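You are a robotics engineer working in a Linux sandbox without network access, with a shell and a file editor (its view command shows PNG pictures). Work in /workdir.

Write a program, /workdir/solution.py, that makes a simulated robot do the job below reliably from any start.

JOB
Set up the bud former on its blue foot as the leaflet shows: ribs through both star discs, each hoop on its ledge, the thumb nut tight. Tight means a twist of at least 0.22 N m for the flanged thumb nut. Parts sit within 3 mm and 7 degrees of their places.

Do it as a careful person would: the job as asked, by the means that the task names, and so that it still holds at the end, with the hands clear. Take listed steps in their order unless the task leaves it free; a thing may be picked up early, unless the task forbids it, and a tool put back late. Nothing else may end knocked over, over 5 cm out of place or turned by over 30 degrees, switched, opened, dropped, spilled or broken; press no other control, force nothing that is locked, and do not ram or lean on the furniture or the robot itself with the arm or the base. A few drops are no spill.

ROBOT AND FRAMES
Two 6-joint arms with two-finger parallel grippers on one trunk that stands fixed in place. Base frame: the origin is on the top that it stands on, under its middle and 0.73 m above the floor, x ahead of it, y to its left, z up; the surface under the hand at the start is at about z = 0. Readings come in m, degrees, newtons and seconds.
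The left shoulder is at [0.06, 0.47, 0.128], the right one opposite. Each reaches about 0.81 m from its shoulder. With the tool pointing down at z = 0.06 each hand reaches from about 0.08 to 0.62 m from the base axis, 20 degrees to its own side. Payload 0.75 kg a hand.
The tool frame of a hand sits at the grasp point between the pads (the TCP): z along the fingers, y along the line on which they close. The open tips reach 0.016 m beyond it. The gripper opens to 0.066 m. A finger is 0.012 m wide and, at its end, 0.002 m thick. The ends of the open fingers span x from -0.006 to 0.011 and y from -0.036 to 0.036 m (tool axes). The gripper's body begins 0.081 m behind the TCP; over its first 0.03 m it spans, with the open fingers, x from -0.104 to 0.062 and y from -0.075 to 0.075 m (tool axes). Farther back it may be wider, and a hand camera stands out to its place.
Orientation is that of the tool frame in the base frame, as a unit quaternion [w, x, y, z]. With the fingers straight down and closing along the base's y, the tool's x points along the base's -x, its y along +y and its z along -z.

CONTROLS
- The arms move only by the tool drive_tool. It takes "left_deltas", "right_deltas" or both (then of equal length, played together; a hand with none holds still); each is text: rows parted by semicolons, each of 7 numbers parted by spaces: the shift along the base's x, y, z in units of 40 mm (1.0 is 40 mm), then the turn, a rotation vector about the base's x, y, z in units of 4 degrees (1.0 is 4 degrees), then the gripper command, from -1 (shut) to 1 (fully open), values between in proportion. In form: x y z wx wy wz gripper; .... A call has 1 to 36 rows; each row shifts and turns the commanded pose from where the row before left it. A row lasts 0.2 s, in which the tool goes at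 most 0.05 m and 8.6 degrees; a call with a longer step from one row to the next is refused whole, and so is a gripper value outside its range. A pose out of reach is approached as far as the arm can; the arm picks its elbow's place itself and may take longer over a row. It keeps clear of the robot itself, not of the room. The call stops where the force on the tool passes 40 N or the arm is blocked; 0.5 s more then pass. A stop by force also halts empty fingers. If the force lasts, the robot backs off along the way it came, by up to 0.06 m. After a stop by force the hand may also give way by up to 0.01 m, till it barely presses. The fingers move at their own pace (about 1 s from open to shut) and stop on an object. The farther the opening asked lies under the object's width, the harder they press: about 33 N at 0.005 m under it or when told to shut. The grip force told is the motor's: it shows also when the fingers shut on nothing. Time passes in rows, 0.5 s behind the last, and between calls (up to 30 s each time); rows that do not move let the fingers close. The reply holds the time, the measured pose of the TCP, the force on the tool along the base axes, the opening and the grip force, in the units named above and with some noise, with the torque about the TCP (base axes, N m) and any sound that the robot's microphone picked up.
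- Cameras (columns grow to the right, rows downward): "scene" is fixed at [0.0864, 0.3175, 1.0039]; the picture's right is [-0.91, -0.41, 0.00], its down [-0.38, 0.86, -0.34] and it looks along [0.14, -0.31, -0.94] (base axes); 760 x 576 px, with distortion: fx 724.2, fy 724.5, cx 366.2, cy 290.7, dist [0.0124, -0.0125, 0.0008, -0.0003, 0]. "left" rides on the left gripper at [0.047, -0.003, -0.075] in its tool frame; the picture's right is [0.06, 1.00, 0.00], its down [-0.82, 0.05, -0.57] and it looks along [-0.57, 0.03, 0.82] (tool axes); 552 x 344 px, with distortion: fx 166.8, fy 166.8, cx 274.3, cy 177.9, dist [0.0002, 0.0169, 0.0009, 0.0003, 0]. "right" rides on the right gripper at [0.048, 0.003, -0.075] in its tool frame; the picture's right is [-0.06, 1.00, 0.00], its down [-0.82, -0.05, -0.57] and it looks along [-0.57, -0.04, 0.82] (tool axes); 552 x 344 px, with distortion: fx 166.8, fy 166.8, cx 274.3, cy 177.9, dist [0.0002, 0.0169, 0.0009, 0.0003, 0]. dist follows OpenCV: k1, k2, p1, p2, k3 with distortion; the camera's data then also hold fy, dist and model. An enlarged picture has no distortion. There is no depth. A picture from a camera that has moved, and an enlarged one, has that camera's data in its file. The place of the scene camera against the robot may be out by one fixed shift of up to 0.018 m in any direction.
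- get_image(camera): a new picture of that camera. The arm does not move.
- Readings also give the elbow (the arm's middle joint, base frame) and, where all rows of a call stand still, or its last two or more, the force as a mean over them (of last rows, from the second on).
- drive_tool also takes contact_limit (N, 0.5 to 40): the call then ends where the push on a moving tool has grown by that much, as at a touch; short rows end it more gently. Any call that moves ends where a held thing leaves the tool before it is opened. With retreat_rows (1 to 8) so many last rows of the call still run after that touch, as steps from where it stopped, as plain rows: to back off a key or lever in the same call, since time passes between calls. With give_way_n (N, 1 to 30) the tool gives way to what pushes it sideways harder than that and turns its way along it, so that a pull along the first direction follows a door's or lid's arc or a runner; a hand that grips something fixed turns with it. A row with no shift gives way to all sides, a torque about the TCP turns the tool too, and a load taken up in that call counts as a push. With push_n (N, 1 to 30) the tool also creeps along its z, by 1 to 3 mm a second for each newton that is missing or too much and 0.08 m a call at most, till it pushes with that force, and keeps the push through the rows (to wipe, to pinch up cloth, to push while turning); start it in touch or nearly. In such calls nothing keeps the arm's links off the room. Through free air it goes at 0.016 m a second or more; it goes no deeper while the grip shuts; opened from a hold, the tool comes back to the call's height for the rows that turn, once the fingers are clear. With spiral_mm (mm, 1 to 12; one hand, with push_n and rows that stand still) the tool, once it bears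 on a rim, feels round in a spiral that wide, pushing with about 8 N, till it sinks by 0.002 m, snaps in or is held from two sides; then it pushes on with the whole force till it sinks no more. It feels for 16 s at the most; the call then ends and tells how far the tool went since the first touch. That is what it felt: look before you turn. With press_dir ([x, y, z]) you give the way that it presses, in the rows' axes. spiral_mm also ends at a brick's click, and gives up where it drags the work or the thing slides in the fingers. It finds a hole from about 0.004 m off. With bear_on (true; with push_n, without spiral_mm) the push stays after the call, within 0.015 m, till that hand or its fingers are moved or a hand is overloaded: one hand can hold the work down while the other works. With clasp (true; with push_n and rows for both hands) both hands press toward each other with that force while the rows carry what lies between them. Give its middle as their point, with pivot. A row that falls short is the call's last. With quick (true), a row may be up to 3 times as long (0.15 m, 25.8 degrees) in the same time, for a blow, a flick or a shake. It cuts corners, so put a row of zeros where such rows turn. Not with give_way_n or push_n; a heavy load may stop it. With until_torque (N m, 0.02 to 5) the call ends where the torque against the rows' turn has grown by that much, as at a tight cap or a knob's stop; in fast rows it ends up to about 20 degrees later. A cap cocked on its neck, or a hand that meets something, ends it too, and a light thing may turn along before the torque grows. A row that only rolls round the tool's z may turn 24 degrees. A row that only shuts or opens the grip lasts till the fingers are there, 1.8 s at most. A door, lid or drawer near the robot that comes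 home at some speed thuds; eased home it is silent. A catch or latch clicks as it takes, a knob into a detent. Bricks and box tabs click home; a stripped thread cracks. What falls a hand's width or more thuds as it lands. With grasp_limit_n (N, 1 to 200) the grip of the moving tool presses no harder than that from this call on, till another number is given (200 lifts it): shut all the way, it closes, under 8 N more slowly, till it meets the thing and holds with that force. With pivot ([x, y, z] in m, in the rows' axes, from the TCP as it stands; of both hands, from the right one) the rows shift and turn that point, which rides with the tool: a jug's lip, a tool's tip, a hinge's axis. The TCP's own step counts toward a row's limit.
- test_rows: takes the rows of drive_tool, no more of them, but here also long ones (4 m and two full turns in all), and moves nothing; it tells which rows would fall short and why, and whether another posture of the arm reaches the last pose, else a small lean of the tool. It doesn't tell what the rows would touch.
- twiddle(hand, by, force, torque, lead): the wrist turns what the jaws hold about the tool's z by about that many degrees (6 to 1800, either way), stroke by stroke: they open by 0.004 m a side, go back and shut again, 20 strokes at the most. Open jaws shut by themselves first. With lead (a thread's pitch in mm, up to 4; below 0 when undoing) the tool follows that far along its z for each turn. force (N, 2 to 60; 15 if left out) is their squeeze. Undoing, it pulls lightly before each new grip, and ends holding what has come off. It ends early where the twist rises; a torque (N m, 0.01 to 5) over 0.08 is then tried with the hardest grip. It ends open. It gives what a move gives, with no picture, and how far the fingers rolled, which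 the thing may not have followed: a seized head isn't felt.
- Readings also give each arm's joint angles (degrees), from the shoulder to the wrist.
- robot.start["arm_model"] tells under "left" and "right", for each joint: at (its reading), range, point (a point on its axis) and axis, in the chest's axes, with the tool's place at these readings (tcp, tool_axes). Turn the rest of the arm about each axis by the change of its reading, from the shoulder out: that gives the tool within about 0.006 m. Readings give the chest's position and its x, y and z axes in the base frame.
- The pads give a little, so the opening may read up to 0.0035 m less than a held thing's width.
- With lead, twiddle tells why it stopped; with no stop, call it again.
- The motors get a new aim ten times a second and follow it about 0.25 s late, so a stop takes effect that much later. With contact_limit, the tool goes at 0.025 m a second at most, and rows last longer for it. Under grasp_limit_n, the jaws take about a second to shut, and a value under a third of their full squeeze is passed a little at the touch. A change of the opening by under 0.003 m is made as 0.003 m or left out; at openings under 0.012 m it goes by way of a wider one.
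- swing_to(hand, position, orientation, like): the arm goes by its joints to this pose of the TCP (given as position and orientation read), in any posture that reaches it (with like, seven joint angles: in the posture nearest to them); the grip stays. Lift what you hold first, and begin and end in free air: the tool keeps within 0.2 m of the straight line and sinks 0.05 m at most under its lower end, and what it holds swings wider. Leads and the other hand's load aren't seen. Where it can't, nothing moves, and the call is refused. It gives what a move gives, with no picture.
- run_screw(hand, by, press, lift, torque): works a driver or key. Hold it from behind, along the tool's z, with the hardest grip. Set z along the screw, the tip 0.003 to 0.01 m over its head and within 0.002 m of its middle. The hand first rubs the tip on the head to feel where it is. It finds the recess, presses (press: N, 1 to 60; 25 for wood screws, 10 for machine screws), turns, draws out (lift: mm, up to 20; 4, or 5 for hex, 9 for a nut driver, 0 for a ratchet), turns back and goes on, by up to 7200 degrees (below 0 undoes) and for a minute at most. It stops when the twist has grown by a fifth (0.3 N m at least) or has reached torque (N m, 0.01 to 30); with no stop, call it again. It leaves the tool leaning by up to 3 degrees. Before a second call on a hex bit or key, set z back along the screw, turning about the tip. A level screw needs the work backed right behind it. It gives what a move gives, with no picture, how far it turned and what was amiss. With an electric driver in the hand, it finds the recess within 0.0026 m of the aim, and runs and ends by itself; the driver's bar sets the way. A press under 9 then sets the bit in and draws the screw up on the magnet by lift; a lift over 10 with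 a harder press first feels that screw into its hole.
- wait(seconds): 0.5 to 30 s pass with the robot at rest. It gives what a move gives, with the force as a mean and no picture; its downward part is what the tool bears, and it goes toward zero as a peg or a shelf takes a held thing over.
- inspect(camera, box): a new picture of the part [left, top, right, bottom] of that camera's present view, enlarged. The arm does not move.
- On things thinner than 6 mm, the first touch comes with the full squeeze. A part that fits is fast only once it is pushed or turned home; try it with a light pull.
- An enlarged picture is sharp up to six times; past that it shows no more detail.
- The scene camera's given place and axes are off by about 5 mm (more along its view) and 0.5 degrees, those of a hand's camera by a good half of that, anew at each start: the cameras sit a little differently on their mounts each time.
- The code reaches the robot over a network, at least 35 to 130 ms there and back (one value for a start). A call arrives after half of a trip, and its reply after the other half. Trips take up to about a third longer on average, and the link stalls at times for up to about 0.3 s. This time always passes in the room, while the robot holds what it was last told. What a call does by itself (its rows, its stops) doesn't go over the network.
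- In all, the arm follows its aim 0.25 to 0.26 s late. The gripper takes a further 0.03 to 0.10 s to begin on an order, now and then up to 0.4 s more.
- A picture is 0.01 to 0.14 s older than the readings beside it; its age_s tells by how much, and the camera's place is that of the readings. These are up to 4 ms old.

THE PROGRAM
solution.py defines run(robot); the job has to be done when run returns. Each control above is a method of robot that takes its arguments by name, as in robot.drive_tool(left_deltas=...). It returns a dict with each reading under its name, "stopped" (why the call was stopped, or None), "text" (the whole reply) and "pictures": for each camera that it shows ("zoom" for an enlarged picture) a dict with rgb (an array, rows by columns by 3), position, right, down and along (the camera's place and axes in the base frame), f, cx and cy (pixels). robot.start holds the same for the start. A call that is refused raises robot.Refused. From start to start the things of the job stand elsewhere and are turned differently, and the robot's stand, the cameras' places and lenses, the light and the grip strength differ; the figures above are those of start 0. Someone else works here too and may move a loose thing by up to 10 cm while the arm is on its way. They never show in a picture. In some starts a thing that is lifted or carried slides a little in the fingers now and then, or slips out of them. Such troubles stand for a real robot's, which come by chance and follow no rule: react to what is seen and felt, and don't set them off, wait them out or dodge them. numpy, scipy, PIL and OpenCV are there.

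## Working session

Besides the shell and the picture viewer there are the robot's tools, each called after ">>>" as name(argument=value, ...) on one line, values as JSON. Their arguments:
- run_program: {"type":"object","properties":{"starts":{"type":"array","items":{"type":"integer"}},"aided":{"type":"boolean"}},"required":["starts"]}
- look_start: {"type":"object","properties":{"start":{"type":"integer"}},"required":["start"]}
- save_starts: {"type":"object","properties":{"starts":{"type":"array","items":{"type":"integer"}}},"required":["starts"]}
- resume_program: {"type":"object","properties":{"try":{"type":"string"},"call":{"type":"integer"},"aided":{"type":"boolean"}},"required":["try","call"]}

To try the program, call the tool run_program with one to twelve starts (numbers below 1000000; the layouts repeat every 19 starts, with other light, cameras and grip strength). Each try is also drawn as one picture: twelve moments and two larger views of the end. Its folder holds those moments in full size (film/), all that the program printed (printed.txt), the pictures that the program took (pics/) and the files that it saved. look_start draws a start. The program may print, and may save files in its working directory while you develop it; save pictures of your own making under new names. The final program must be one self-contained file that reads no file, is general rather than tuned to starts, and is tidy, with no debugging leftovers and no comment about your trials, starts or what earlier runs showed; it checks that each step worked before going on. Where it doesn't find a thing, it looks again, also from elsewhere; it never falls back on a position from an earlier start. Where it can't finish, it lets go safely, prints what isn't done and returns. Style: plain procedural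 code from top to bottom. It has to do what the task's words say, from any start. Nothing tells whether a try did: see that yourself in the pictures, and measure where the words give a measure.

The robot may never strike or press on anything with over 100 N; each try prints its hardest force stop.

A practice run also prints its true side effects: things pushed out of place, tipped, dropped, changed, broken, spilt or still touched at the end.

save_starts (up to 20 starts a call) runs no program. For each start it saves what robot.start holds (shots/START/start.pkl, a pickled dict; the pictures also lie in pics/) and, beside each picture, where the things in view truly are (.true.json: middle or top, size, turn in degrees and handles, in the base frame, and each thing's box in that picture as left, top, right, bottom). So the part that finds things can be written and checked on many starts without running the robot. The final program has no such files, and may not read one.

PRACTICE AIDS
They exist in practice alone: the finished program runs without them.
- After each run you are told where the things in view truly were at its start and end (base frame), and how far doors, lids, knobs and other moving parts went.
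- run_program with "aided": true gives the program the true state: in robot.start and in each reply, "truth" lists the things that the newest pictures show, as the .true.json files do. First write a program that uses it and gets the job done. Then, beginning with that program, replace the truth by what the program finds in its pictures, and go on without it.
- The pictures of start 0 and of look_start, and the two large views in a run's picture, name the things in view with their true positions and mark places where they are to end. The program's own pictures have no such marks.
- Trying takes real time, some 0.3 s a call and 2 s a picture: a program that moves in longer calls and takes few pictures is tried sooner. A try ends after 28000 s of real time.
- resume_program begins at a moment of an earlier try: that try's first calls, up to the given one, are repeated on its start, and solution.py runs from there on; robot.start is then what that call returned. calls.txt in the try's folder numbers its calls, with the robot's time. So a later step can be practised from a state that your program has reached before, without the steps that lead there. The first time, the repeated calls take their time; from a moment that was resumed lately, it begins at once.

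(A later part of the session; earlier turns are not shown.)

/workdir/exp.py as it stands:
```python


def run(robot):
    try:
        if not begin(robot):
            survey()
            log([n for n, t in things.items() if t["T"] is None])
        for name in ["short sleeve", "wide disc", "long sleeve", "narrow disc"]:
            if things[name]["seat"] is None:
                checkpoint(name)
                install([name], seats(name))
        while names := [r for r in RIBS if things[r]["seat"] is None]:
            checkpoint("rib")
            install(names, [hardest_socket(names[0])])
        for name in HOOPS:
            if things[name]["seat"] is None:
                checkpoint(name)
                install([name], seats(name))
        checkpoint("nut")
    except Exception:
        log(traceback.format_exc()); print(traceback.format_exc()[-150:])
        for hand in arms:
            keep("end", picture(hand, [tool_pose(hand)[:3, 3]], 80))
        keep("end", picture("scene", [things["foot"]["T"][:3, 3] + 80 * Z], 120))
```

```bash
cd /workdir && ls && wc -l src/* exp.py && ls runs | tail -20
```

```text
__pycache__
build.sh
dev.py
dry.py
exp.py
lg.sh
lib0.py
mont.py
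pics
runs
shots
sm.py
solution.py
src
start0
sv.py
t1.py
t10.py
t11.py
t12.py
t13.py
t14.py
t15.py
t16.py
t17.py
t18.py
t19.py
t2.py
t20.py
t21.py
t3.py
t4.py
t5.py
t6.py
t7.py
t8.py
t9.py
v
  153 src/a_geo.py
  157 src/b_fit.py
  112 src/c_parts.py
   81 src/d_arm.py
   33 src/d_arm_old.txt
  186 src/e_move.py
  103 src/f_look.py
  177 src/g_find.py
   93 src/h_plan.py
  183 src/i_act.py
   80 src/z_debug.py
   24 exp.py
 1382 total
011_start1
011_start10
011_start11
011_start2
011_start3
011_start4
011_start5
011_start6
011_start7
011_start8
011_start9
012_start0
012_start2
012_start8
013_start0
014_start0
015_start0
015_start1
015_start2
015_start8
```

```bash
cd /workdir && cat src/a_geo.py src/b_fit.py src/c_parts.py
```

```text
from itertools import product

import cv2
import numpy as np
from scipy.optimize import least_squares
from scipy.spatial import ConvexHull
from scipy.spatial.transform import Rotation

# Lengths are in millimetres and angles in degrees. A pose is a 4 x 4 matrix.

X, Y, Z = np.eye(3)
SAME = np.eye(4)


# ---------------------------------------------------------------- poses

def pose(shift=(0, 0, 0), turn=(0, 0, 0)):
    T = np.eye(4)
    T[:3, :3] = cv2.Rodrigues(np.radians(np.array(turn, float)))[0]
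    T[:3, 3] = shift
    return T


def spin(angle):
    return pose(turn=(0, 0, angle))


def inv(T):
    return np.linalg.inv(T)


def apply(T, points):
    return np.asarray(points, float) @ T[:3, :3].T + T[:3, 3]


def turn_of(T):
    axis = np.array([T[2, 1] - T[1, 2], T[0, 2] - T[2, 0], T[1, 0] - T[0, 1]]) / 2
    return np.degrees(axis if norm(axis) < 1e-3 and np.trace(T) > 3 else cv2.Rodrigues(T[:3, :3].copy())[0][:, 0])


def norm(v):
    return np.sqrt(np.square(v).sum(-1))


def unit(v):
    return v / np.maximum(norm(v), 1e-9)[..., None]


def azimuth(v):
    return np.degrees(np.arctan2(v[1], v[0]))


def heading(angle):
    return np.array([np.cos(np.radians(angle)), np.sin(np.radians(angle)), 0.0])


def wrap(angle, period=360):
    return (angle + period / 2) % period - period / 2


def tilt_of(T):
    return np.degrees(np.arccos(np.clip(T[2, 2], -1, 1)))


def nudged(T, step):
    """T shifted by step[:3] and turned about its own origin by step[3:], in the outer frame's axes."""
    N = pose(turn=step[3:]) @ T
    N[:3, 3] = T[:3, 3] + step[:3]
    return N


def gap(A, B):
    """The step that nudges pose A onto pose B."""
    return np.r_[B[:3, 3] - A[:3, 3], turn_of(B @ inv(A))]


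# ---------------------------------------------------------------- shapes

def prism(outline, z0, z1):
    return np.array([[x, y, z] for z in (z0, z1) for x, y in outline], float)


def block(x0, x1, y0, y1, z0, z1):
    return prism([(x0, y0), (x1, y0), (x1, y1), (x0, y1)], z0, z1)


def circle(radius, sides=48, start=0):
    return [radius * heading(start + 360 * k / sides)[:2] for k in range(sides)]


def rod(radius, z0, z1, sides=32):
    return prism(circle(radius, sides), z0, z1)


def around(pieces, count):
    return [apply(spin(360 * k / count), p) for k in range(count) for p in pieces]


def shape(pieces, spacing=1.5):
    """A rigid body made of convex pieces: their bounding planes, and points on its edges and on its skin."""
    planes, rows, skin = [], [], []
    for index, corners in enumerate(pieces):
        hull = ConvexHull(corners)
        planes.append(hull.equations[np.unique(hull.equations.round(4) + 0.0, axis=0, return_index=True)[1]])
        for face, neighbours in enumerate(hull.neighbors):
            triangle = corners[hull.simplices[face]]
            count = int(norm(triangle - np.roll(triangle, 1, 0)).max() / (2.5 * spacing)) + 1
            i, j = np.triu_indices(count + 1)
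            skin.append(np.stack([i, j - i, count - j], 1) @ triangle / count)
            for k, other in enumerate(neighbours):
                n1, n2 = hull.equations[face, :3], hull.equations[other, :3]
                if other > face and n1 @ n2 < 0.9995:
                    a, b = np.delete(triangle, k, 0)
                    count = max(1, round(norm(b - a) / spacing))
                    rows += [[index, *a + (b - a) * (m + 0.5) / count, *unit(b - a), *n1, *n2] for m in range(count)]
    rows, corners = np.array(rows), np.vstack(pieces)
    for index, p in enumerate(planes):
        rows = rows[((rows[:, 1:4] @ p[:, :3].T + p[:, 3]).max(1) > 0.02) | (rows[:, 0] == index)]
    skin = np.vstack([corners, *skin])
    skin = skin[np.unique((skin // (2.5 * spacing)).astype(int), axis=0, return_index=True)[1]]
    middle = (corners.min(0) + corners.max(0)) / 2
    return dict(planes=planes, points=rows[:, 1:4], along=rows[:, 4:7], n1=rows[:, 7:10], n2=rows[:, 10:],
                corners=corners, skin=skin, middle=middle, radius=norm(corners - middle).max())


def hidden(points, eye, bodies):
    """Which points one of the (shape, pose) bodies hides from the eye."""
    out = np.zeros(len(points), bool)
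    for body, T in bodies:
        e, p = apply(inv(T), eye), apply(inv(T), points)
        near = np.flatnonzero(~out & (norm(np.cross(unit(p - e), body["middle"] - e)) < body["radius"]))
        for planes in body["planes"] if len(near) else ():
            start = planes[:, :3] @ e + planes[:, 3] + 0.1
            end = p[near] @ planes[:, :3].T + planes[:, 3] + 0.1
            cross = start / np.where(np.abs(start - end) < 1e-9, 1e-9, start - end)
            enter = np.where(start > 0, np.where(end < 0, cross, 2), 0).max(1)
            leave = np.where((start <= 0) & (end > 0), cross, 1).min(1)
            out[near] |= enter < leave
    return out


def clearance(bodies, cloud):
    """How near the (shape, pose) bodies come to the table or to a point of the cloud, 40 at the most."""
    least = 40
    for body, T in bodies:
        offset = cloud - apply(T, body["middle"])
        near = apply(inv(T), cloud[np.einsum("ij,ij->i", offset, offset) < (body["radius"] + least) ** 2])
        least = min(least, apply(T, body["corners"])[:, 2].min())
        for planes in body["planes"] if len(near) else ():
            least = min(least, (planes[:, :3] @ near.T + planes[:, 3:]).max(0).min())
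        if least < 0:
            break
    return least


# ---------------------------------------------------------------- fitting shapes to pictures

def make_view(picture):
    """A picture with its camera's pose and its colour gradients."""
    T = np.eye(4)
    axes = np.stack([picture["right"], picture["down"], picture["along"]], 1)
    T[:3, :3] = Rotation.from_matrix(axes).as_matrix()
    T[:3, 3] = np.array(picture["position"]) * 1000
    rgb = np.ascontiguousarray(picture["rgb"])
    soft = cv2.GaussianBlur(np.sqrt(rgb.astype(np.float32) + 8) * 16, (0, 0), 0.9)
    slopes = np.dstack([cv2.Sobel(soft, -1, 1, 0, scale=0.125), cv2.Sobel(soft, -1, 0, 1, scale=0.125)])
    return dict(T=T, rgb=rgb, slopes=slopes, f=np.array([picture["f"], picture.get("fy", picture["f"])]),
                centre=np.array([picture["cx"], picture["cy"]]), dist=picture.get("dist"))


def project(view, points):
    p = apply(inv(view["T"]), points)
    xy = p[..., :2] / np.maximum(p[..., 2:], 1e-3)
    if view["dist"] is not None:
        k1, k2, p1, p2, _ = view["dist"]
        xy = np.clip(xy, -3, 3)
        x, y, r2 = xy[..., 0], xy[..., 1], (xy ** 2).sum(-1)
        s = 1 + k1 * r2 + k2 * r2 ** 2
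        xy = np.stack([x * s + 2 * p1 * x * y + p2 * (r2 + 2 * x * x), y * s + p1 * (r2 + 2 * y * y) + 2 * p2 * x * y], -1)
    return xy * view["f"] + view["centre"]


def in_frame(view, uv, margin=3):
    size = np.array(view["rgb"].shape[1::-1])
    return ((uv >= margin) & (uv < size - margin)).all(-1)


def sample(image, uv):
    uv = uv.astype(np.float32)
    return cv2.remap(image, uv[..., 0], uv[..., 1], cv2.INTER_LINEAR, borderMode=cv2.BORDER_CONSTANT)


def edge_strength(view, uv, normal):
    """How sharply the colour changes along the normals, less a share of its change across them."""
    gx, gy = sample(view["slopes"][..., :3], uv), sample(view["slopes"][..., 3:], uv)
    nx, ny = normal[..., :1], normal[..., 1:]
    return np.maximum(norm(gx * nx + gy * ny) - 0.7 * norm(gx * ny - gy * nx), 0)


def seen_edges(view, bodies, others=(), most=900):
    """Points and directions along those edges of the (shape, pose) bodies that the view should show."""
    eye, points, along = view["T"][:3, 3], [], []
    for body, T in bodies:
        ray = unit(apply(inv(T), eye) - body["points"])
        f1, f2 = (ray * body["n1"]).sum(1) > 0, (ray * body["n2"]).sum(1) > 0
        sharp = (body["n1"] * body["n2"]).sum(1) < 0.7
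        keep = ((f1 != f2) | (sharp & f1)) & (np.abs((ray * body["along"]).sum(1)) < 0.97)
        points.append(apply(T, body["points"][keep]))
        along.append(body["along"][keep] @ T[:3, :3].T)
    points, along = np.vstack(points), np.vstack(along)
    keep = np.flatnonzero(in_frame(view, project(view, points)))
    keep = np.random.default_rng(0).permutation(keep)[:2 * most]
    keep = keep[~hidden(points[keep], eye, [*bodies, *others])][:most]
    return points[keep], along[keep]


def edge_normals(view, points, along):
    uv = project(view, points)
    d = unit(project(view, points + 0.2 * along) - uv)
    return uv, np.stack([-d[..., 1], d[..., 0]], -1)


def edge_offsets(view, uv, normal, reach):
    """For each point, how many pixels along its normal the likeliest edge lies, and how plain it is."""
    steps = np.arange(-np.ceil(reach) - 1, np.ceil(reach) + 1.1, 0.5)
    s = edge_strength(view, uv[:, None] + normal[:, None] * steps[:, None], normal[:, None])
    left, mid, right = s[:, :-2], s[:, 1:-1], s[:, 2:]
    plain = mid / (mid + 3.0) * ((mid >= left) & (mid > right) & (mid > 0.8))
    best = (plain * np.exp(-0.5 * (steps[1:-1] / (0.7 * reach)) ** 2)).argmax(1)
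    k = np.arange(len(uv)), best
    fine = 0.25 * (right[k] - left[k]) / np.maximum(2 * mid[k] - left[k] - right[k], 1e-6)
    return steps[1:-1][best] + np.clip(fine, -0.25, 0.25), plain[k]


def fit(views, parts, T, spread, others=(), reaches=(8, 5, 3, 2), prior=None):
    """Refine the pose T of a group of (shape, pose within the group) parts on the edges in the views.

    spread is the doubt about the prior pose, as six numbers or as a covariance. Returns the pose, the share of
    the expected edges that the pictures bear out, and the covariance that is left.
    """
    prior = T if prior is None else prior
    spread = np.array(spread, float)
    trust = np.diag(spread ** -2.0) if spread.ndim == 1 else np.linalg.inv(spread)
    info, share = trust, 0.0
    for stage, reach in enumerate(reaches):
        if stage in (0, 2):
            edges = [seen_edges(v, [(b, T @ P) for b, P in parts], [*others, *v.get("fingers", ())]) for v in views]
            edges = [(v, apply(inv(T), p), a @ T[:3, :3]) for v, (p, a) in zip(views, edges) if len(p) >= 8]
        if not edges:
            break
        for _ in range(3):
            rows, offsets, plains = [], [], []
            for view, local, along in edges:
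                points = apply(T, local)
                uv, normal = edge_normals(view, points, along @ T[:3, :3].T)
                offset, plain = edge_offsets(view, uv, normal, reach)
                slope = np.stack([((project(view, points + 0.05 * e) - uv) * normal).sum(1) * 20 for e in (X, Y, Z)], 1)
                rows.append(np.hstack([slope, np.radians(np.cross(points - T[:3, 3], slope))]))
                offsets.append(offset)
                plains.append(plain)
            J, offset, plain = np.vstack(rows), np.concatenate(offsets), np.concatenate(plains)
            step = np.zeros(6)
            for _ in range(4):
                miss = offset - J @ step
                weight = plain / (1 + (miss / (0.35 * reach)) ** 2) ** 2 * min(1, 150 / len(plain))
                info = trust + J.T @ (J * weight[:, None])
                step = np.linalg.solve(info, J.T @ (weight * offset) + trust @ gap(T, prior))
            T = nudged(T, step)
            share = np.mean((plain > 0.25) & (np.abs(miss) < 1.2))
    return T, share, np.linalg.inv(info)


def edge_maps(view, blur):
    """Edge strength for each of eight directions, spread over a few pixels."""
    if ("maps", blur) not in view:
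        gx, gy, maps = view["slopes"][..., :3], view["slopes"][..., 3:], []
        for k in range(8):
            nx, ny = heading(22.5 * k)[:2].astype(np.float32)
            s = np.maximum(norm(gx * nx + gy * ny) - 1.5 * norm(gx * ny - gy * nx), 0)
            s = cv2.GaussianBlur(s / (s + 5), (0, 0), blur)
            maps.append(s - cv2.GaussianBlur(s, (0, 0), 4 * blur))
        view["maps", blur] = np.array(maps)
    return view["maps", blur]


def slide(view, parts, poses, reach, others=(), blur=1.5, keep=3, most=300, weight=1):
    """Slide the parts' outline over the picture by up to reach pixels, for each pose; the best few results."""
    maps, reach, found = edge_maps(view, blur), int(reach), []
    padded = np.pad(maps, ((0, 0), (reach, reach), (reach, reach)))
    for T in poses:
        points, along = seen_edges(view, [(b, T @ P) for b, P in parts], [*others, *view.get("fingers", ())], most)
        if len(points) < 8:
            continue
        uv, normal = edge_normals(view, points, along)
        kinds = np.round(np.degrees(np.arctan2(normal[:, 1], normal[:, 0])) / 22.5).astype(int) % 8
        score = sum(padded[k, v:v + 2 * reach + 1, u:u + 2 * reach + 1] for k, (u, v) in zip(kinds, uv.round().astype(int)))
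        score = score * np.float32(weight) / len(points)
        depth = np.median(apply(inv(view["T"]), points)[:, 2])
        peaks = np.argwhere((score > 0) & (score == cv2.dilate(score, np.ones((7, 7), np.uint8))))
        for v, u in peaks[np.argsort(-score[tuple(peaks.T)])[:keep]]:
            shift = view["T"][:3, :2] @ ((np.array([u, v]) - reach) / view["f"] * depth)
            found.append((score[v, u], pose(shift) @ T))
    return [T for _, T in sorted(found, key=lambda f: -f[0])[:keep]]


def match(view, parts, poses, reach, spread, others=(), keep=3):
    """Search round the poses and refine the best few; the one that the picture bears out best."""
    fits = [fit([view], parts, T, spread, others, (6, 4, 3, 2), min(poses, key=lambda P: norm(gap(P, T))))
            for T in slide(view, parts, poses, reach, others, keep=keep)]
    return max(fits, key=lambda f: f[1], default=(poses[0], 0.0, np.diag(np.full(6, 1e4))))


# ---------------------------------------------------------------- the parts of the kit

PLATE_TOP, SQUARE_TOP, ROD_TOP, RIB_TOP = 14.3, 153.7, 172.0, 154.3
RACK_TOP, RACK_PITCH = 12.0, 36.0
RACK_MIDDLE = pose((-33, -3.5 * RACK_PITCH, RACK_TOP))


def foot_pieces():
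    walls = [block(16.8, 49.5, 3.43, 6.3, PLATE_TOP, 27.75), block(16.8, 49.5, -6.3, -3.43, PLATE_TOP, 27.75),
             block(16.8, 19.68, -3.43, 3.43, PLATE_TOP, 27.75), block(46.65, 49.5, -3.43, 3.43, PLATE_TOP, 27.75)]
    tip = np.vstack([rod(3.94, SQUARE_TOP, ROD_TOP - 0.9, 24), rod(3.04, SQUARE_TOP, ROD_TOP, 24)])
    return [block(-4.82, 4.82, -4.82, 4.82, PLATE_TOP, SQUARE_TOP), tip, rod(75, 0, PLATE_TOP, 72)] + around(walls, 8)


def disc_pieces(radius):
    """Eight teeth round a core with a square hole. The slots lie at whole multiples of 45 degrees."""
    mouth = np.degrees(np.arcsin(3.4 / radius))
    a, b = (19.3, 3.4), apply(spin(45), (19.3, -3.4, 0))[:2]
    tooth = prism([a, *[radius * heading(t)[:2] for t in np.linspace(mouth, 45 - mouth, 6)], b], 0, 8)
    half = np.array([(5.3, 5.3), a, b, 19.3 * heading(45)[:2]])
    return around([prism([*half, *half * (1, -1)], 0, 8)], 4) + around([tooth], 8)


def rib_pieces():
    """x runs outward from the former's axis and z upward from the end of the tab."""
    outlines = [[(46, 0), (46, 14.85)], [(46, 14.85), (62.2, 26.8), (70.85, 42.2), (72, 55.2)],
                [(66.1, 55.2), (66.1, 62.5), (63.55, 76.3), (59, 89.3)],
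                [(53.1, 89.3), (53.1, 95.6), (49.1, 108.6), (43.1, 119.75)], [(37.1, 119.75), (37.1, 125.6), (27.9, 140)]]
    return [np.array([(r, y, z) for r, z in [(20, o[0][1]), *o, (20, o[-1][1])] for y in (-3, 3)], float) for o in outlines]


def rack_pieces():
    """The board and sockets that the ribs come in, with the first rib's frame at the origin."""
    sockets = [block(16.5, 49.4, k * RACK_PITCH - 5.3, k * RACK_PITCH + 5.3, 0, 13.1) for k in range(8)]
    return [block(-2.8, 69, -20, 7 * RACK_PITCH + 20, -RACK_TOP, 0)] + sockets


def hoop_pieces(radius):
    wire = [(radius + r, 0, z) for r, z in circle(1.6, 8)]
    return around([np.vstack([wire, apply(spin(10), wire)])], 36)


def grasp(point, lean, depth, flip=0, side=0):
    """The tool's pose on a part: it closes along the part's y on the point, which lies depth beyond the TCP."""
    return pose(point, (side, 0, 0)) @ pose(turn=(0, 180 - lean, 0)) @ spin(flip) @ pose((-2.5, 0, -depth))


def sleeve_kind(height):
    ends = [SAME, pose((0, 0, height), (0, 180, 0))]
    return dict(pieces=[rod(12, 0, height), rod(7.45, -0.1, height + 0.1)],
                turns=[end @ spin(a) for end in ends for a in range(0, 360, 15)],
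                rests={height: [SAME], 12: [spin(a) @ pose((-height / 2, 0, 12), (0, 90, 0)) for a in range(0, 180, 12)]},
                grasps=[(0.0, 24, grasp((0, 0, height - 11), lean, 8)) for lean in range(-100, 101, 10)])


def disc_kind(radius):
    """A disc is wider than the jaws, so they pinch two or three of its teeth by the outer corners."""
    grasps = []
    for teeth in (2, 3):
        x, y, _ = radius * heading(22.5 * teeth - np.degrees(np.arcsin(3.4 / radius)))
        for lean, flip, low, turn in product(range(-10, 51, 10), (0, 180), (-2, 1.5), (0, 45)) if y < 30 else ():
            G = grasp((0, 0, 0), lean, 16, flip)
            pad = apply(G, np.vstack([np.linspace((a, 0, 16), (b, 0, -29.4), 90) for a, b in ((-2.6, -19.5), (7.6, 16.4))]))
            lift = low - pad[:, 2].min()
            front = pad[np.abs(pad[:, 2] + lift - 4) < 4, 0].max()
            cost = abs(lean - 15) / 30 + (low > 0) + (teeth == 2)
            grasps.append((cost, 2 * y, spin(turn + 22.5 * teeth) @ pose((2.8 - x - front, 0, lift)) @ G))
    return dict(pieces=disc_pieces(radius), turns=[spin(a) for a in range(0, 360, 90)], grasps=grasps,
                rests={z + 8: [pose((0, 0, z), (0, 0, a)) for a in range(0, 45, 5)] for z in (24, 0)})


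def rib_kind():
    grasps = [(abs(lean + 15) / 40 + (z - 70) / 80, 6, grasp((r, 0, z), lean, 8, flip))
              for (r, z), lean, flip in product(((28, 126), (33, 113), (41, 100), (49, 84), (55, 68)), range(-80, 41, 10), (0, 180))]
    return dict(pieces=rib_pieces(), turns=[SAME], grasps=grasps,
                rests={6: [spin(a) @ pose((0, 0, 3), (side, 0, 0)) @ pose((-46, 0, -70)) for side in (90, -90) for a in range(0, 360, 5)]})


def hoop_kind(radius):
    grasps = [(abs(lean) / 30 + abs(side) / 20, 4, grasp((0, radius, 0), lean, 11.5, flip, side))
              for lean, flip, side in product(range(-30, 31, 15), (0, 180), (0, -15, -24, -33))]
    return dict(pieces=hoop_pieces(radius), turns=[spin(a) for a in range(0, 360, 10)],
                grasps=grasps, rests={z: [pose((0, 0, z))] for z in (30, 2)})


def nut_kind():
    return dict(pieces=[rod(27, 0, 3.8), rod(15, 3.8, 20, 12), rod(4.5, -0.1, 20.1)],
                turns=[spin(a) for a in range(0, 360, 30)], rests={4: [spin(a) for a in (0, 10, 20)]},
                grasps=[(abs(lean) / 8, 29, spin(15) @ grasp((0, 0, 13), lean, 10)) for lean in range(-30, 31, 10)])


def make_kinds():
    """For each kind of part: its shape, the turns that map it onto itself, its ways to rest and to be held."""
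    kinds = {"short sleeve": sleeve_kind(36), "long sleeve": sleeve_kind(52),
             "wide disc": disc_kind(42), "narrow disc": disc_kind(33), "rib": rib_kind(),
             "large hoop": hoop_kind(69.5), "middle hoop": hoop_kind(56.5), "small hoop": hoop_kind(40.5),
             "nut": nut_kind(), "foot": dict(pieces=foot_pieces()),
             "rack": dict(pieces=rack_pieces(), rests={18: [spin(a) @ RACK_MIDDLE for a in range(0, 180, 2)]})}
    for kind in kinds.values():
        kind["body"] = shape(kind["pieces"])
        kind["hull"] = shape([np.vstack(kind["pieces"])], 10)
    return kinds


KINDS = make_kinds()
RIBS = [f"rib {k + 1}" for k in range(8)]
HOOPS = ["large hoop", "middle hoop", "small hoop"]
SEAT_HEIGHTS = {"short sleeve": 14.3, "wide disc": 50.3, "long sleeve": 58.3, "narrow disc": 110.3, "rib": PLATE_TOP,
                "large hoop": 71.5, "middle hoop": 105.6, "small hoop": 136.0, "nut": RIB_TOP}
LEAFLET = shape([apply(pose(turn=(0, 30.5, 0)), block(0, 1, -212, 212, 0, 300))], 5)
```

```bash
cd /workdir && cat src/d_arm.py src/e_move.py src/f_look.py
```

```text
# ---------------------------------------------------------------- the arms' geometry

# Joints: the waist's azimuth, the upper arm's lean, the elbow's bend, and the wrist's roll, pitch and twist.
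LOWEST = np.array([-125, -40, 14, -150, 16, -163])
HIGHEST = np.array([125, 78, 152, 150, 122, 163])
DEAD_BAND = np.array([0.25, 1.0, 0.4, 0.3, 0.4, 0.35])
FULL_OPENING = 66.0


def finger_shape(side):
    cuts = [prism(np.array([(x0, y0), (x1, y0), (x1, y1), (x0, y1)]) * (1, side), z, z)
            for x0, x1, y0, y1, z in ((-2.6, 7.6, 0, 1.7, 16), (-19.5, 16.4, 4.8, 21.8, -29.4), (-31, 31, 7, 30, -48), (-31, 31, 9, 31, -81))]
    return shape([np.vstack(cuts[:2]), np.vstack(cuts[1:])], 3)


FINGERS = {side: finger_shape(side) for side in (1, -1)}
GRIPPER = shape([block(-108, 66, -79, 79, -135, -77), block(-55, 55, -55, 55, -235, -135)], 6)
FOREARM = shape([block(-50, 50, -50, 50, -330, 30)], 8)

state = {}
arms = {}
things = {}
fixtures = {}


def make_arm(model, chest):
    """An arm's size, and its calibration: joint offsets, the camera's offset on its mount, and the joints' sag."""
    point, tcp = np.array(model["point"]) * 1000, np.array(model["tcp"]) * 1000
    return dict(shoulder=point[1] + np.array(chest) * 1000, upper=norm(point[3] - point[1]), fore=norm(point[5] - point[3]),
                hand=norm(tcp - point[5]), cal=np.zeros(16), grip=1.0, load=None, hold=SAME)


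def links(arm, q):
    """Poses of the forearm at the wrist and of the tool."""
    elbow = pose(arm["shoulder"], (0, 0, q[0])) @ pose(turn=(0, q[1], 0)) @ pose((0, 0, arm["upper"]), (0, q[2], 0))
    wrist = elbow @ pose((0, 0, arm["fore"]), (0, 0, q[3]))
    return wrist, wrist @ pose(turn=(0, q[4], 0)) @ pose((0, 0, arm["hand"]), (0, 0, q[5]))


def joints_for(arm, T):
    """Elbow-up joint angles that put the tool at T; the arm is stretched where T is out of reach."""
    d = T[:3, 3] - arm["hand"] * T[:3, 2] - arm["shoulder"]
    a, b = arm["upper"], arm["fore"]
    c = min(max(norm(d), 50), a + b - 1e-3)
    bend = np.degrees(np.arccos((c * c - a * a - b * b) / (2 * a * b)))
    lean = np.degrees(np.arccos(unit(d)[2]) - np.arccos((a * a + c * c - b * b) / (2 * a * c)))
    W = (spin(azimuth(d)) @ pose(turn=(0, lean + bend, 0)))[:3, :3].T @ T[:3, :3]
    return np.array([azimuth(d), lean, bend, azimuth(W[:, 2]), tilt_of(W), azimuth(W[2] * (-1, 1, 0))])


def joint_errors(cal, q):
    """How far the joints truly are from what their motors read: a fixed offset and a sag under weight."""
    lean, fore, roll, pitch = np.radians([q[1], q[1] + q[2], q[3], q[4]])
    weight = [np.sin(lean), np.sin(fore), -np.sin(fore) * np.sin(roll) * np.sin(pitch),
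              np.sin(fore) * np.cos(roll) * np.cos(pitch) + np.cos(fore) * np.sin(pitch)]
    return cal[:6] + np.r_[0, cal[12:] * weight, 0]


def tool_at(arm, q):
    """Where the tool truly is when the motors read q."""
    return links(arm, q + joint_errors(arm["cal"], q))[1]


def joints_to(arm, T):
    """What the motors must read for the tool to be truly at T."""
    q = joints_for(arm, T)
    return q - joint_errors(arm["cal"], q - arm["cal"][:6])


def strain(arm, q):
    """How awkward a posture is; endless beyond the joints' ranges or with the elbow out to the side of the table."""
    spare = np.minimum(q - LOWEST, HIGHEST - q)
    sideways = arm["upper"] * np.sin(np.radians(q[1] - 11)) * np.sin(np.radians(q[0])) * np.sign(arm["shoulder"][1])
    return np.inf if spare.min() < 0 or sideways > 60 else np.exp(-spare / 12).sum() + (q[3] / 120) ** 2


def solids(arm, q, opening):
    wrist, tool = links(arm, q + joint_errors(arm["cal"], q))
    return [(body, tool @ pose((0, side * opening / 2, 0))) for side, body in FINGERS.items()] + [(GRIPPER, tool), (FOREARM, wrist)]


# ---------------------------------------------------------------- moving the arms

class Trouble(Exception):
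    """A step did not come out as it should."""


def other(hand):
    return "right" if hand == "left" else "left"


def read_pose(hand):
    w, x, y, z = state["readings"][hand + "_orientation"]
    return pose(np.array(state["readings"][hand + "_position"]) * 1000, Rotation.from_quat([x, y, z, w]).as_rotvec(degrees=True))


def joints_now(hand):
    return joints_for(arms[hand], read_pose(hand))


def tool_pose(hand):
    return tool_at(arms[hand], joints_now(hand))


def opening_now(hand):
    return state["readings"][hand + "_grip_width"] * 1000


def play(hand, steps, **options):
    """Drive the hand by the steps, one row each."""
    arm = arms[hand]
    for first in range(0, len(steps), 36):
        rows = ["%.5f %.5f %.5f %.5f %.5f %.5f %.3f" % (*s[:3] / 40, *s[3:] / 4, arm["grip"]) for s in steps[first:first + 36]]
        reply = state["robot"].drive_tool(**{hand + "_deltas": "; ".join(rows)}, **options)
        state["readings"].update(reply)
        if reply["stopped"]:
            arm["aim"] = read_pose(hand)
            raise Trouble(f"the {hand} hand was stopped: {reply['stopped']}")


def drive(hand, path, **options):
    """Command the motors through the joint angles of the path."""
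    arm, steps = arms[hand], []
    for q in path:
        T = links(arm, q)[1]
        step, arm["aim"] = gap(arm["aim"], T), T
        count = int(max(norm(step[:3]) / 45, norm(step[3:]) / 8)) + 1
        steps += [step / count] * count
    play(hand, steps, **options)


def led(path):
    """The path after its first point, with each joint led by its dead band in the direction that it moves."""
    path = np.array(path)
    return list(path[1:] + DEAD_BAND * np.clip(np.diff(path, axis=0) / 0.06, -1, 1))


def follow(hand, path, free=True):
    """Follow the path and come to rest at its end. In free air, what is missed tells where the command really is."""
    arm, rows = arms[hand], led(path)
    drive(hand, rows + [rows[-1]] * 2 + [path[-1]])
    if free:
        arm["aim"] = nudged(arm["aim"], 0.6 * gap(arm["aim"], read_pose(hand)))


def line(hand, A, B, pace):
    step = gap(A, B)
    count = int(max(norm(step[:3]) / pace, norm(step[3:]) / 3)) + 1
    return [joints_to(arms[hand], nudged(A, step * k / count)) for k in range(count + 1)]


def glide(hand, T, pace=6, free=True):
    """Move the tool straight to T by pace millimetres a row."""
    follow(hand, line(hand, tool_pose(hand), T, pace), free)


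def land(hand, T, within, way, point=(0, 0, 0)):
    """Glide to T. The joints stick in short moves, so after a miss at the given point of the tool, back off and return."""
    for tries_left in (3, 2, 1, 0):
        glide(hand, T, 3)
        miss = apply(inv(T) @ tool_pose(hand), point) - point
        log("land", miss, gap(T, tool_pose(hand))[3:])
        if (np.abs(miss) < within).all() or not tries_left:
            return
        glide(hand, pose(-9 * way) @ T, 4, False)


def set_jaws(hand, opening, **options):
    arms[hand]["grip"] = min(2 * opening / FULL_OPENING - 1, 1)
    play(hand, [np.zeros(6)], **options)


def body_of(name):
    return KINDS[things[name]["kind"]]["body"]


def bodies(without=()):
    """Shape and pose of each part whose place is known, those in a hand included."""
    for hand, arm in arms.items():
        if arm["load"]:
            things[arm["load"]]["T"] = tool_pose(hand) @ arm["hold"]
    return [(body_of(name), t["T"]) for name, t in things.items() if t["T"] is not None and name not in without]


def obstacles(hand, without=(), other_hand=True):
    """Points on all that the hand must not touch."""
    solid = [*bodies([*without, arms[hand]["load"]]), *fixtures.values()]
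    if other_hand:
        solid += solids(arms[other(hand)], joints_now(other(hand)), opening_now(other(hand)))
    return np.vstack([apply(T, body["skin"]) for body, T in solid])


def room(hand, q, cloud):
    """The clearance of the hand and its load in a posture."""
    arm = arms[hand]
    load = [(KINDS[things[arm["load"]]["kind"]]["hull"], tool_at(arm, q) @ arm["hold"])] if arm["load"] else []
    return clearance(load + solids(arm, q, opening_now(hand)), cloud)


def spaced(arm, stops, pace):
    """Joint angles through the stops, about pace millimetres apart at the hand."""
    path = [stops[0]]
    for a, b in zip(stops, stops[1:]):
        places = [tool_at(arm, q) for q in np.linspace(a, b, 5)]
        steps = np.array([gap(A, B) for A, B in zip(places, places[1:])])
        length = max(norm(steps[:, :3]).sum(), 4 * norm(steps[:, 3:]).sum(), 4 * np.abs(b - a).max())
        path += list(np.linspace(a, b, int(length / pace) + 2)[1:])
    return path


def raised(arm, q, shift):
    """A posture with the hand shifted as far as the arm reaches."""
    T = pose(shift) @ tool_at(arm, q)
    wrist = T[:3, 3] - arm["hand"] * T[:3, 2] - arm["shoulder"]
    high = joints_to(arm, pose(unit(wrist) * min(0, 590 - norm(wrist))) @ T)
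    high[5] = q[5] + wrap(high[5] - q[5])
    return np.clip(high, LOWEST + 1, HIGHEST - 1)


def route(hand, goal):
    """Postures on a way to the goal that keeps clear of everything. Branches grow from both ends, upward at first."""
    arm, start, cloud, rng = arms[hand], joints_now(hand), obstacles(hand), np.random.default_rng(0)
    ends = [(room(hand, q, cloud), tool_at(arm, q)) for q in (start, goal)]

    def clear(q, margin):
        away = [(space, gap(T, tool_at(arm, q))) for space, T in ends]
        needed = min(margin, *[space - 1.5 + 0.12 * max(norm(d[:3]) + norm(d[3:]) - 20, 0) for space, d in away])
        return (strain(arm, q) < np.inf or np.abs(q - start).max() < 8) and room(hand, q, cloud) >= needed

    def joined(a, b, margin):
        return all(clear(q, margin) for q in rng.permutation(spaced(arm, [a, b], 12)))

    for margin in (20, 12, 7):
        trees = [[start]], [[goal]]
        for k in range(240):
            tree, branch = trees[k % 2], trees[k % 2][0]
            if k < 12:
                q = raised(arm, branch[0], (0, 0, (0, 30, 60, 100, 150, 200)[k // 2]))
            else:
                branch = tree[rng.integers(len(tree))]
                q = raised(arm, branch[-1], rng.uniform((-70, -70, 0), (70, 70, 110))) + rng.normal(0, (0, 0, 0, 8, 8, 15)) * (k // 2 % 3)
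            if joined(branch[-1], q, margin):
                tree.append(branch + [q] * (k > 1))
                for far in sorted(trees[1 - k % 2], key=lambda b: norm(b[-1] - q))[:7]:
                    if joined(q, far[-1], margin):
                        return (tree[-1] + far[::-1])[::-1 if k % 2 else 1]
    raise Trouble(f"no free way for the {hand} hand")


def travel(hand, goal):
    """Go to a posture by a free way, slowly at its two ends."""
    path = spaced(arms[hand], route(hand, goal), 7)
    picked, k = [], 0
    while k < len(path) - 1:
        picked.append(path[k])
        k += min(4, 1 + min(k, len(path) - k - 1) // 5)
    follow(hand, picked + [goal])


def park(hand):
    """Bring the hand to rest high above its own side of the table."""
    arm = arms[hand]
    goal = joints_to(arm, pose(arm["shoulder"] + (290, 0, 120), (0, 165, 0)))
    if np.abs(goal - joints_now(hand)).max() > 5:
        travel(hand, goal)


# ---------------------------------------------------------------- cameras and calibration

def eye_pose(arm, q, cal):
    return links(arm, q + joint_errors(cal, q))[1] @ pose(cal[6:9], cal[9:12]) @ arm["mount"]


def picture(camera, points, margin=0):
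    """A new view, enlarged to the points and a margin of millimetres round them."""
    whole = dict(state["lenses"][camera])
    if camera in arms:
        whole["T"] = eye_pose(arms[camera], joints_now(camera), arms[camera]["cal"])
    size = np.array(whole["rgb"].shape[1::-1])
    points = np.vstack([np.array(points) + margin * s * whole["T"][:3, k] for s in (-1, 1) for k in (0, 1)])
    uv = np.clip(project(whole, points), 0, size)
    span = np.round(size * np.clip((np.ptp(uv, axis=0) / size).max(), 1 / 6, 1))
    corner = np.clip(np.round((uv.min(0) + uv.max(0) - span) / 2), 0, size - span)
    view = make_view(state["robot"].inspect(camera=camera, box=[int(v) for v in [*corner, *corner + span]])["pictures"]["zoom"])
    view["fingers"] = [b for hand in arms for b in solids(arms[hand], joints_now(hand), opening_now(hand))[:2 if hand == camera else 4]]
    if camera in arms:
        arm = arms[camera]
        view["q"] = joints_for(arm, view["T"] @ inv(arm["mount"]))
        view["T"] = eye_pose(arm, view["q"], arm["cal"])
    else:
        view["T"] = whole["T"]
    return view


def calibrate(hand, view, T, cov):
    """Add a sighting of the foot, and fit both arms' calibration and the foot's place to all sightings so far."""
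    cov = cov + np.diag(np.square([0.3, 0.3, 0.3, 0.08, 0.08, 0.08]))
    state["sightings"].append((hand, view["q"], inv(view["T"]) @ T, np.linalg.cholesky(np.linalg.inv(cov)).T))
    spread = np.tile([3, 1, 1, 4, 3, 3, 3, 3, 3, 0.3, 0.3, 0.3, 0.4, 0.4, 0.4, 0.6], 2)
    F = things["foot"]["T"]

    def misses(x):
        foot, cal = pose((x[32], x[33], 0), (0, 0, x[34])), dict(zip(arms, (x[:16], x[16:32])))
        each = [weight @ gap(foot, eye_pose(arms[h], q, cal[h]) @ seen) for h, q, seen, weight in state["sightings"]]
        return np.concatenate([x[:32] / spread, (x[32:34] - F[:2, 3]) / 100] + [m / (1 + m @ m / 25) ** 0.25 for m in each])

    x = least_squares(misses, np.r_[arms["left"]["cal"], arms["right"]["cal"], F[:2, 3], azimuth(F[:3, 0])], max_nfev=8).x
    arms["left"]["cal"], arms["right"]["cal"], things["foot"]["T"] = x[:16], x[16:32], pose((x[32], x[33], 0), (0, 0, x[34]))
    view["T"] = eye_pose(arms[hand], view["q"], arms[hand]["cal"])
    log("cal", hand, len(state["sightings"]), x[32:], gap(things["foot"]["T"], view["T"] @ state["sightings"][-1][2]), arms[hand]["cal"])


def vantage(hand, target, distance, turn=0, tilt=40, roll=0):
    """A free posture whose camera looks at the target about as asked: turned from the arm's own side, and tilted."""
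    arm, cloud, options = arms[hand], obstacles(hand), []
    for far, a, b in product((1, 1.15, 1.3), range(-60, 61, 20), (-20, -10, 0, 10, 20, 30)):
        gaze = spin(azimuth(target - arm["shoulder"]) + turn + a) @ pose(turn=(0, 180 - tilt - b, 0))
        T = pose(target) @ gaze @ spin(roll) @ pose((0, 0, -far * distance), (0, 10, 0)) @ pose(-arm["mount"][:3, 3])
        q = joints_to(arm, T)
        options.append((strain(arm, q) + 8 * (far - 1) + abs(a) / 30 + abs(b) / 15, q))
    for cost, q in sorted(options, key=lambda o: o[0]):
        if cost < np.inf and room(hand, q, cloud) > 25:
            return q
    raise Trouble(f"the {hand} hand finds no place to look from")


def table_grid(spacing):
    """Places on that part of the table where the parts of the kit may lie."""
    back = fixtures["leaflet"][1][0, 3]
    return np.array([(x, y, 0) for x in np.arange(spacing / 2, back + 40, spacing) for y in np.arange(spacing / 2 - 320, 520, spacing)])


def sight_foot_roughly(hand):
    """The first sighting, while the hand's true direction is unknown: the foot is the large blue patch."""
    F = things["foot"]["T"]
    view = picture(hand, [F[:3, 3]], 170)
    red, green, blue = cv2.GaussianBlur(view["rgb"], (0, 0), 2).astype(np.float32).transpose(2, 0, 1)
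    mask = ((blue > 1.25 * red + 5) & (blue > green)).astype(np.float32)
    places = table_grid(6)
    plate = np.array([(x, y, PLATE_TOP) for r in (30, 50, 68) for x, y in circle(r, 12)])
    cover = sample(mask, project(view, places[:, None] + plate)).mean(1)
    place = places[cover >= 0.9 * cover.max()].mean(0)
    poses = [pose(place + far * unit(place - view["T"][:3, 3]), (0, 0, azimuth(F[:3, 0]) + a))
             for far in (-30, -15, 0, 15, 30) for a in range(-20, 21, 5)]
    T, share, _ = match(view, [(body_of("foot"), SAME)], poses, 25, (20, 20, 20, 5, 5, 5), keep=6)
    if not state["sightings"] and cover.max() > 0.3:
        things["foot"]["T"] = pose(place, (0, 0, azimuth(T[:3, 0])))
    return view, T, share


def calibrate_hand(hand):
    """Look at the foot from several sides, since the readings are off by some degrees. Returns the views."""
    foot, views = [(body_of("foot"), SAME)], []
    for turn, tilt, roll in 2 * [(0, 30, 0), (45, 40, 0), (45, 40, 45), (0, 60, 0), (-45, 40, -45), (-45, 40, 0), (0, 30, 60), (0, 30, -60)]:
        F = things["foot"]["T"]
        travel(hand, vantage(hand, F[:3, 3] + 50 * Z, 290 if views else 400, turn, tilt, roll))
        if views:
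            view = picture(hand, [F[:3, 3] + 10 * Z, F[:3, 3] + 110 * Z], 80)
            T, share, _ = match(view, foot, [F @ spin(a) for a in (-4, -2, 0, 2, 4)], 60, (12, 12, 12, 3, 3, 3), keep=5)
        else:
            view, T, share = sight_foot_roughly(hand)
        keep("cal", view, share=share, T=T)
        if share > 0.5:
            calibrate(hand, view, *fit([view], foot, T, (20, 20, 20, 5, 5, 5), (), (3, 2, 2))[::2])
            views.append(view)
        if len(views) == 7:
            return views
    raise Trouble(f"the {hand} camera does not find the foot")
```

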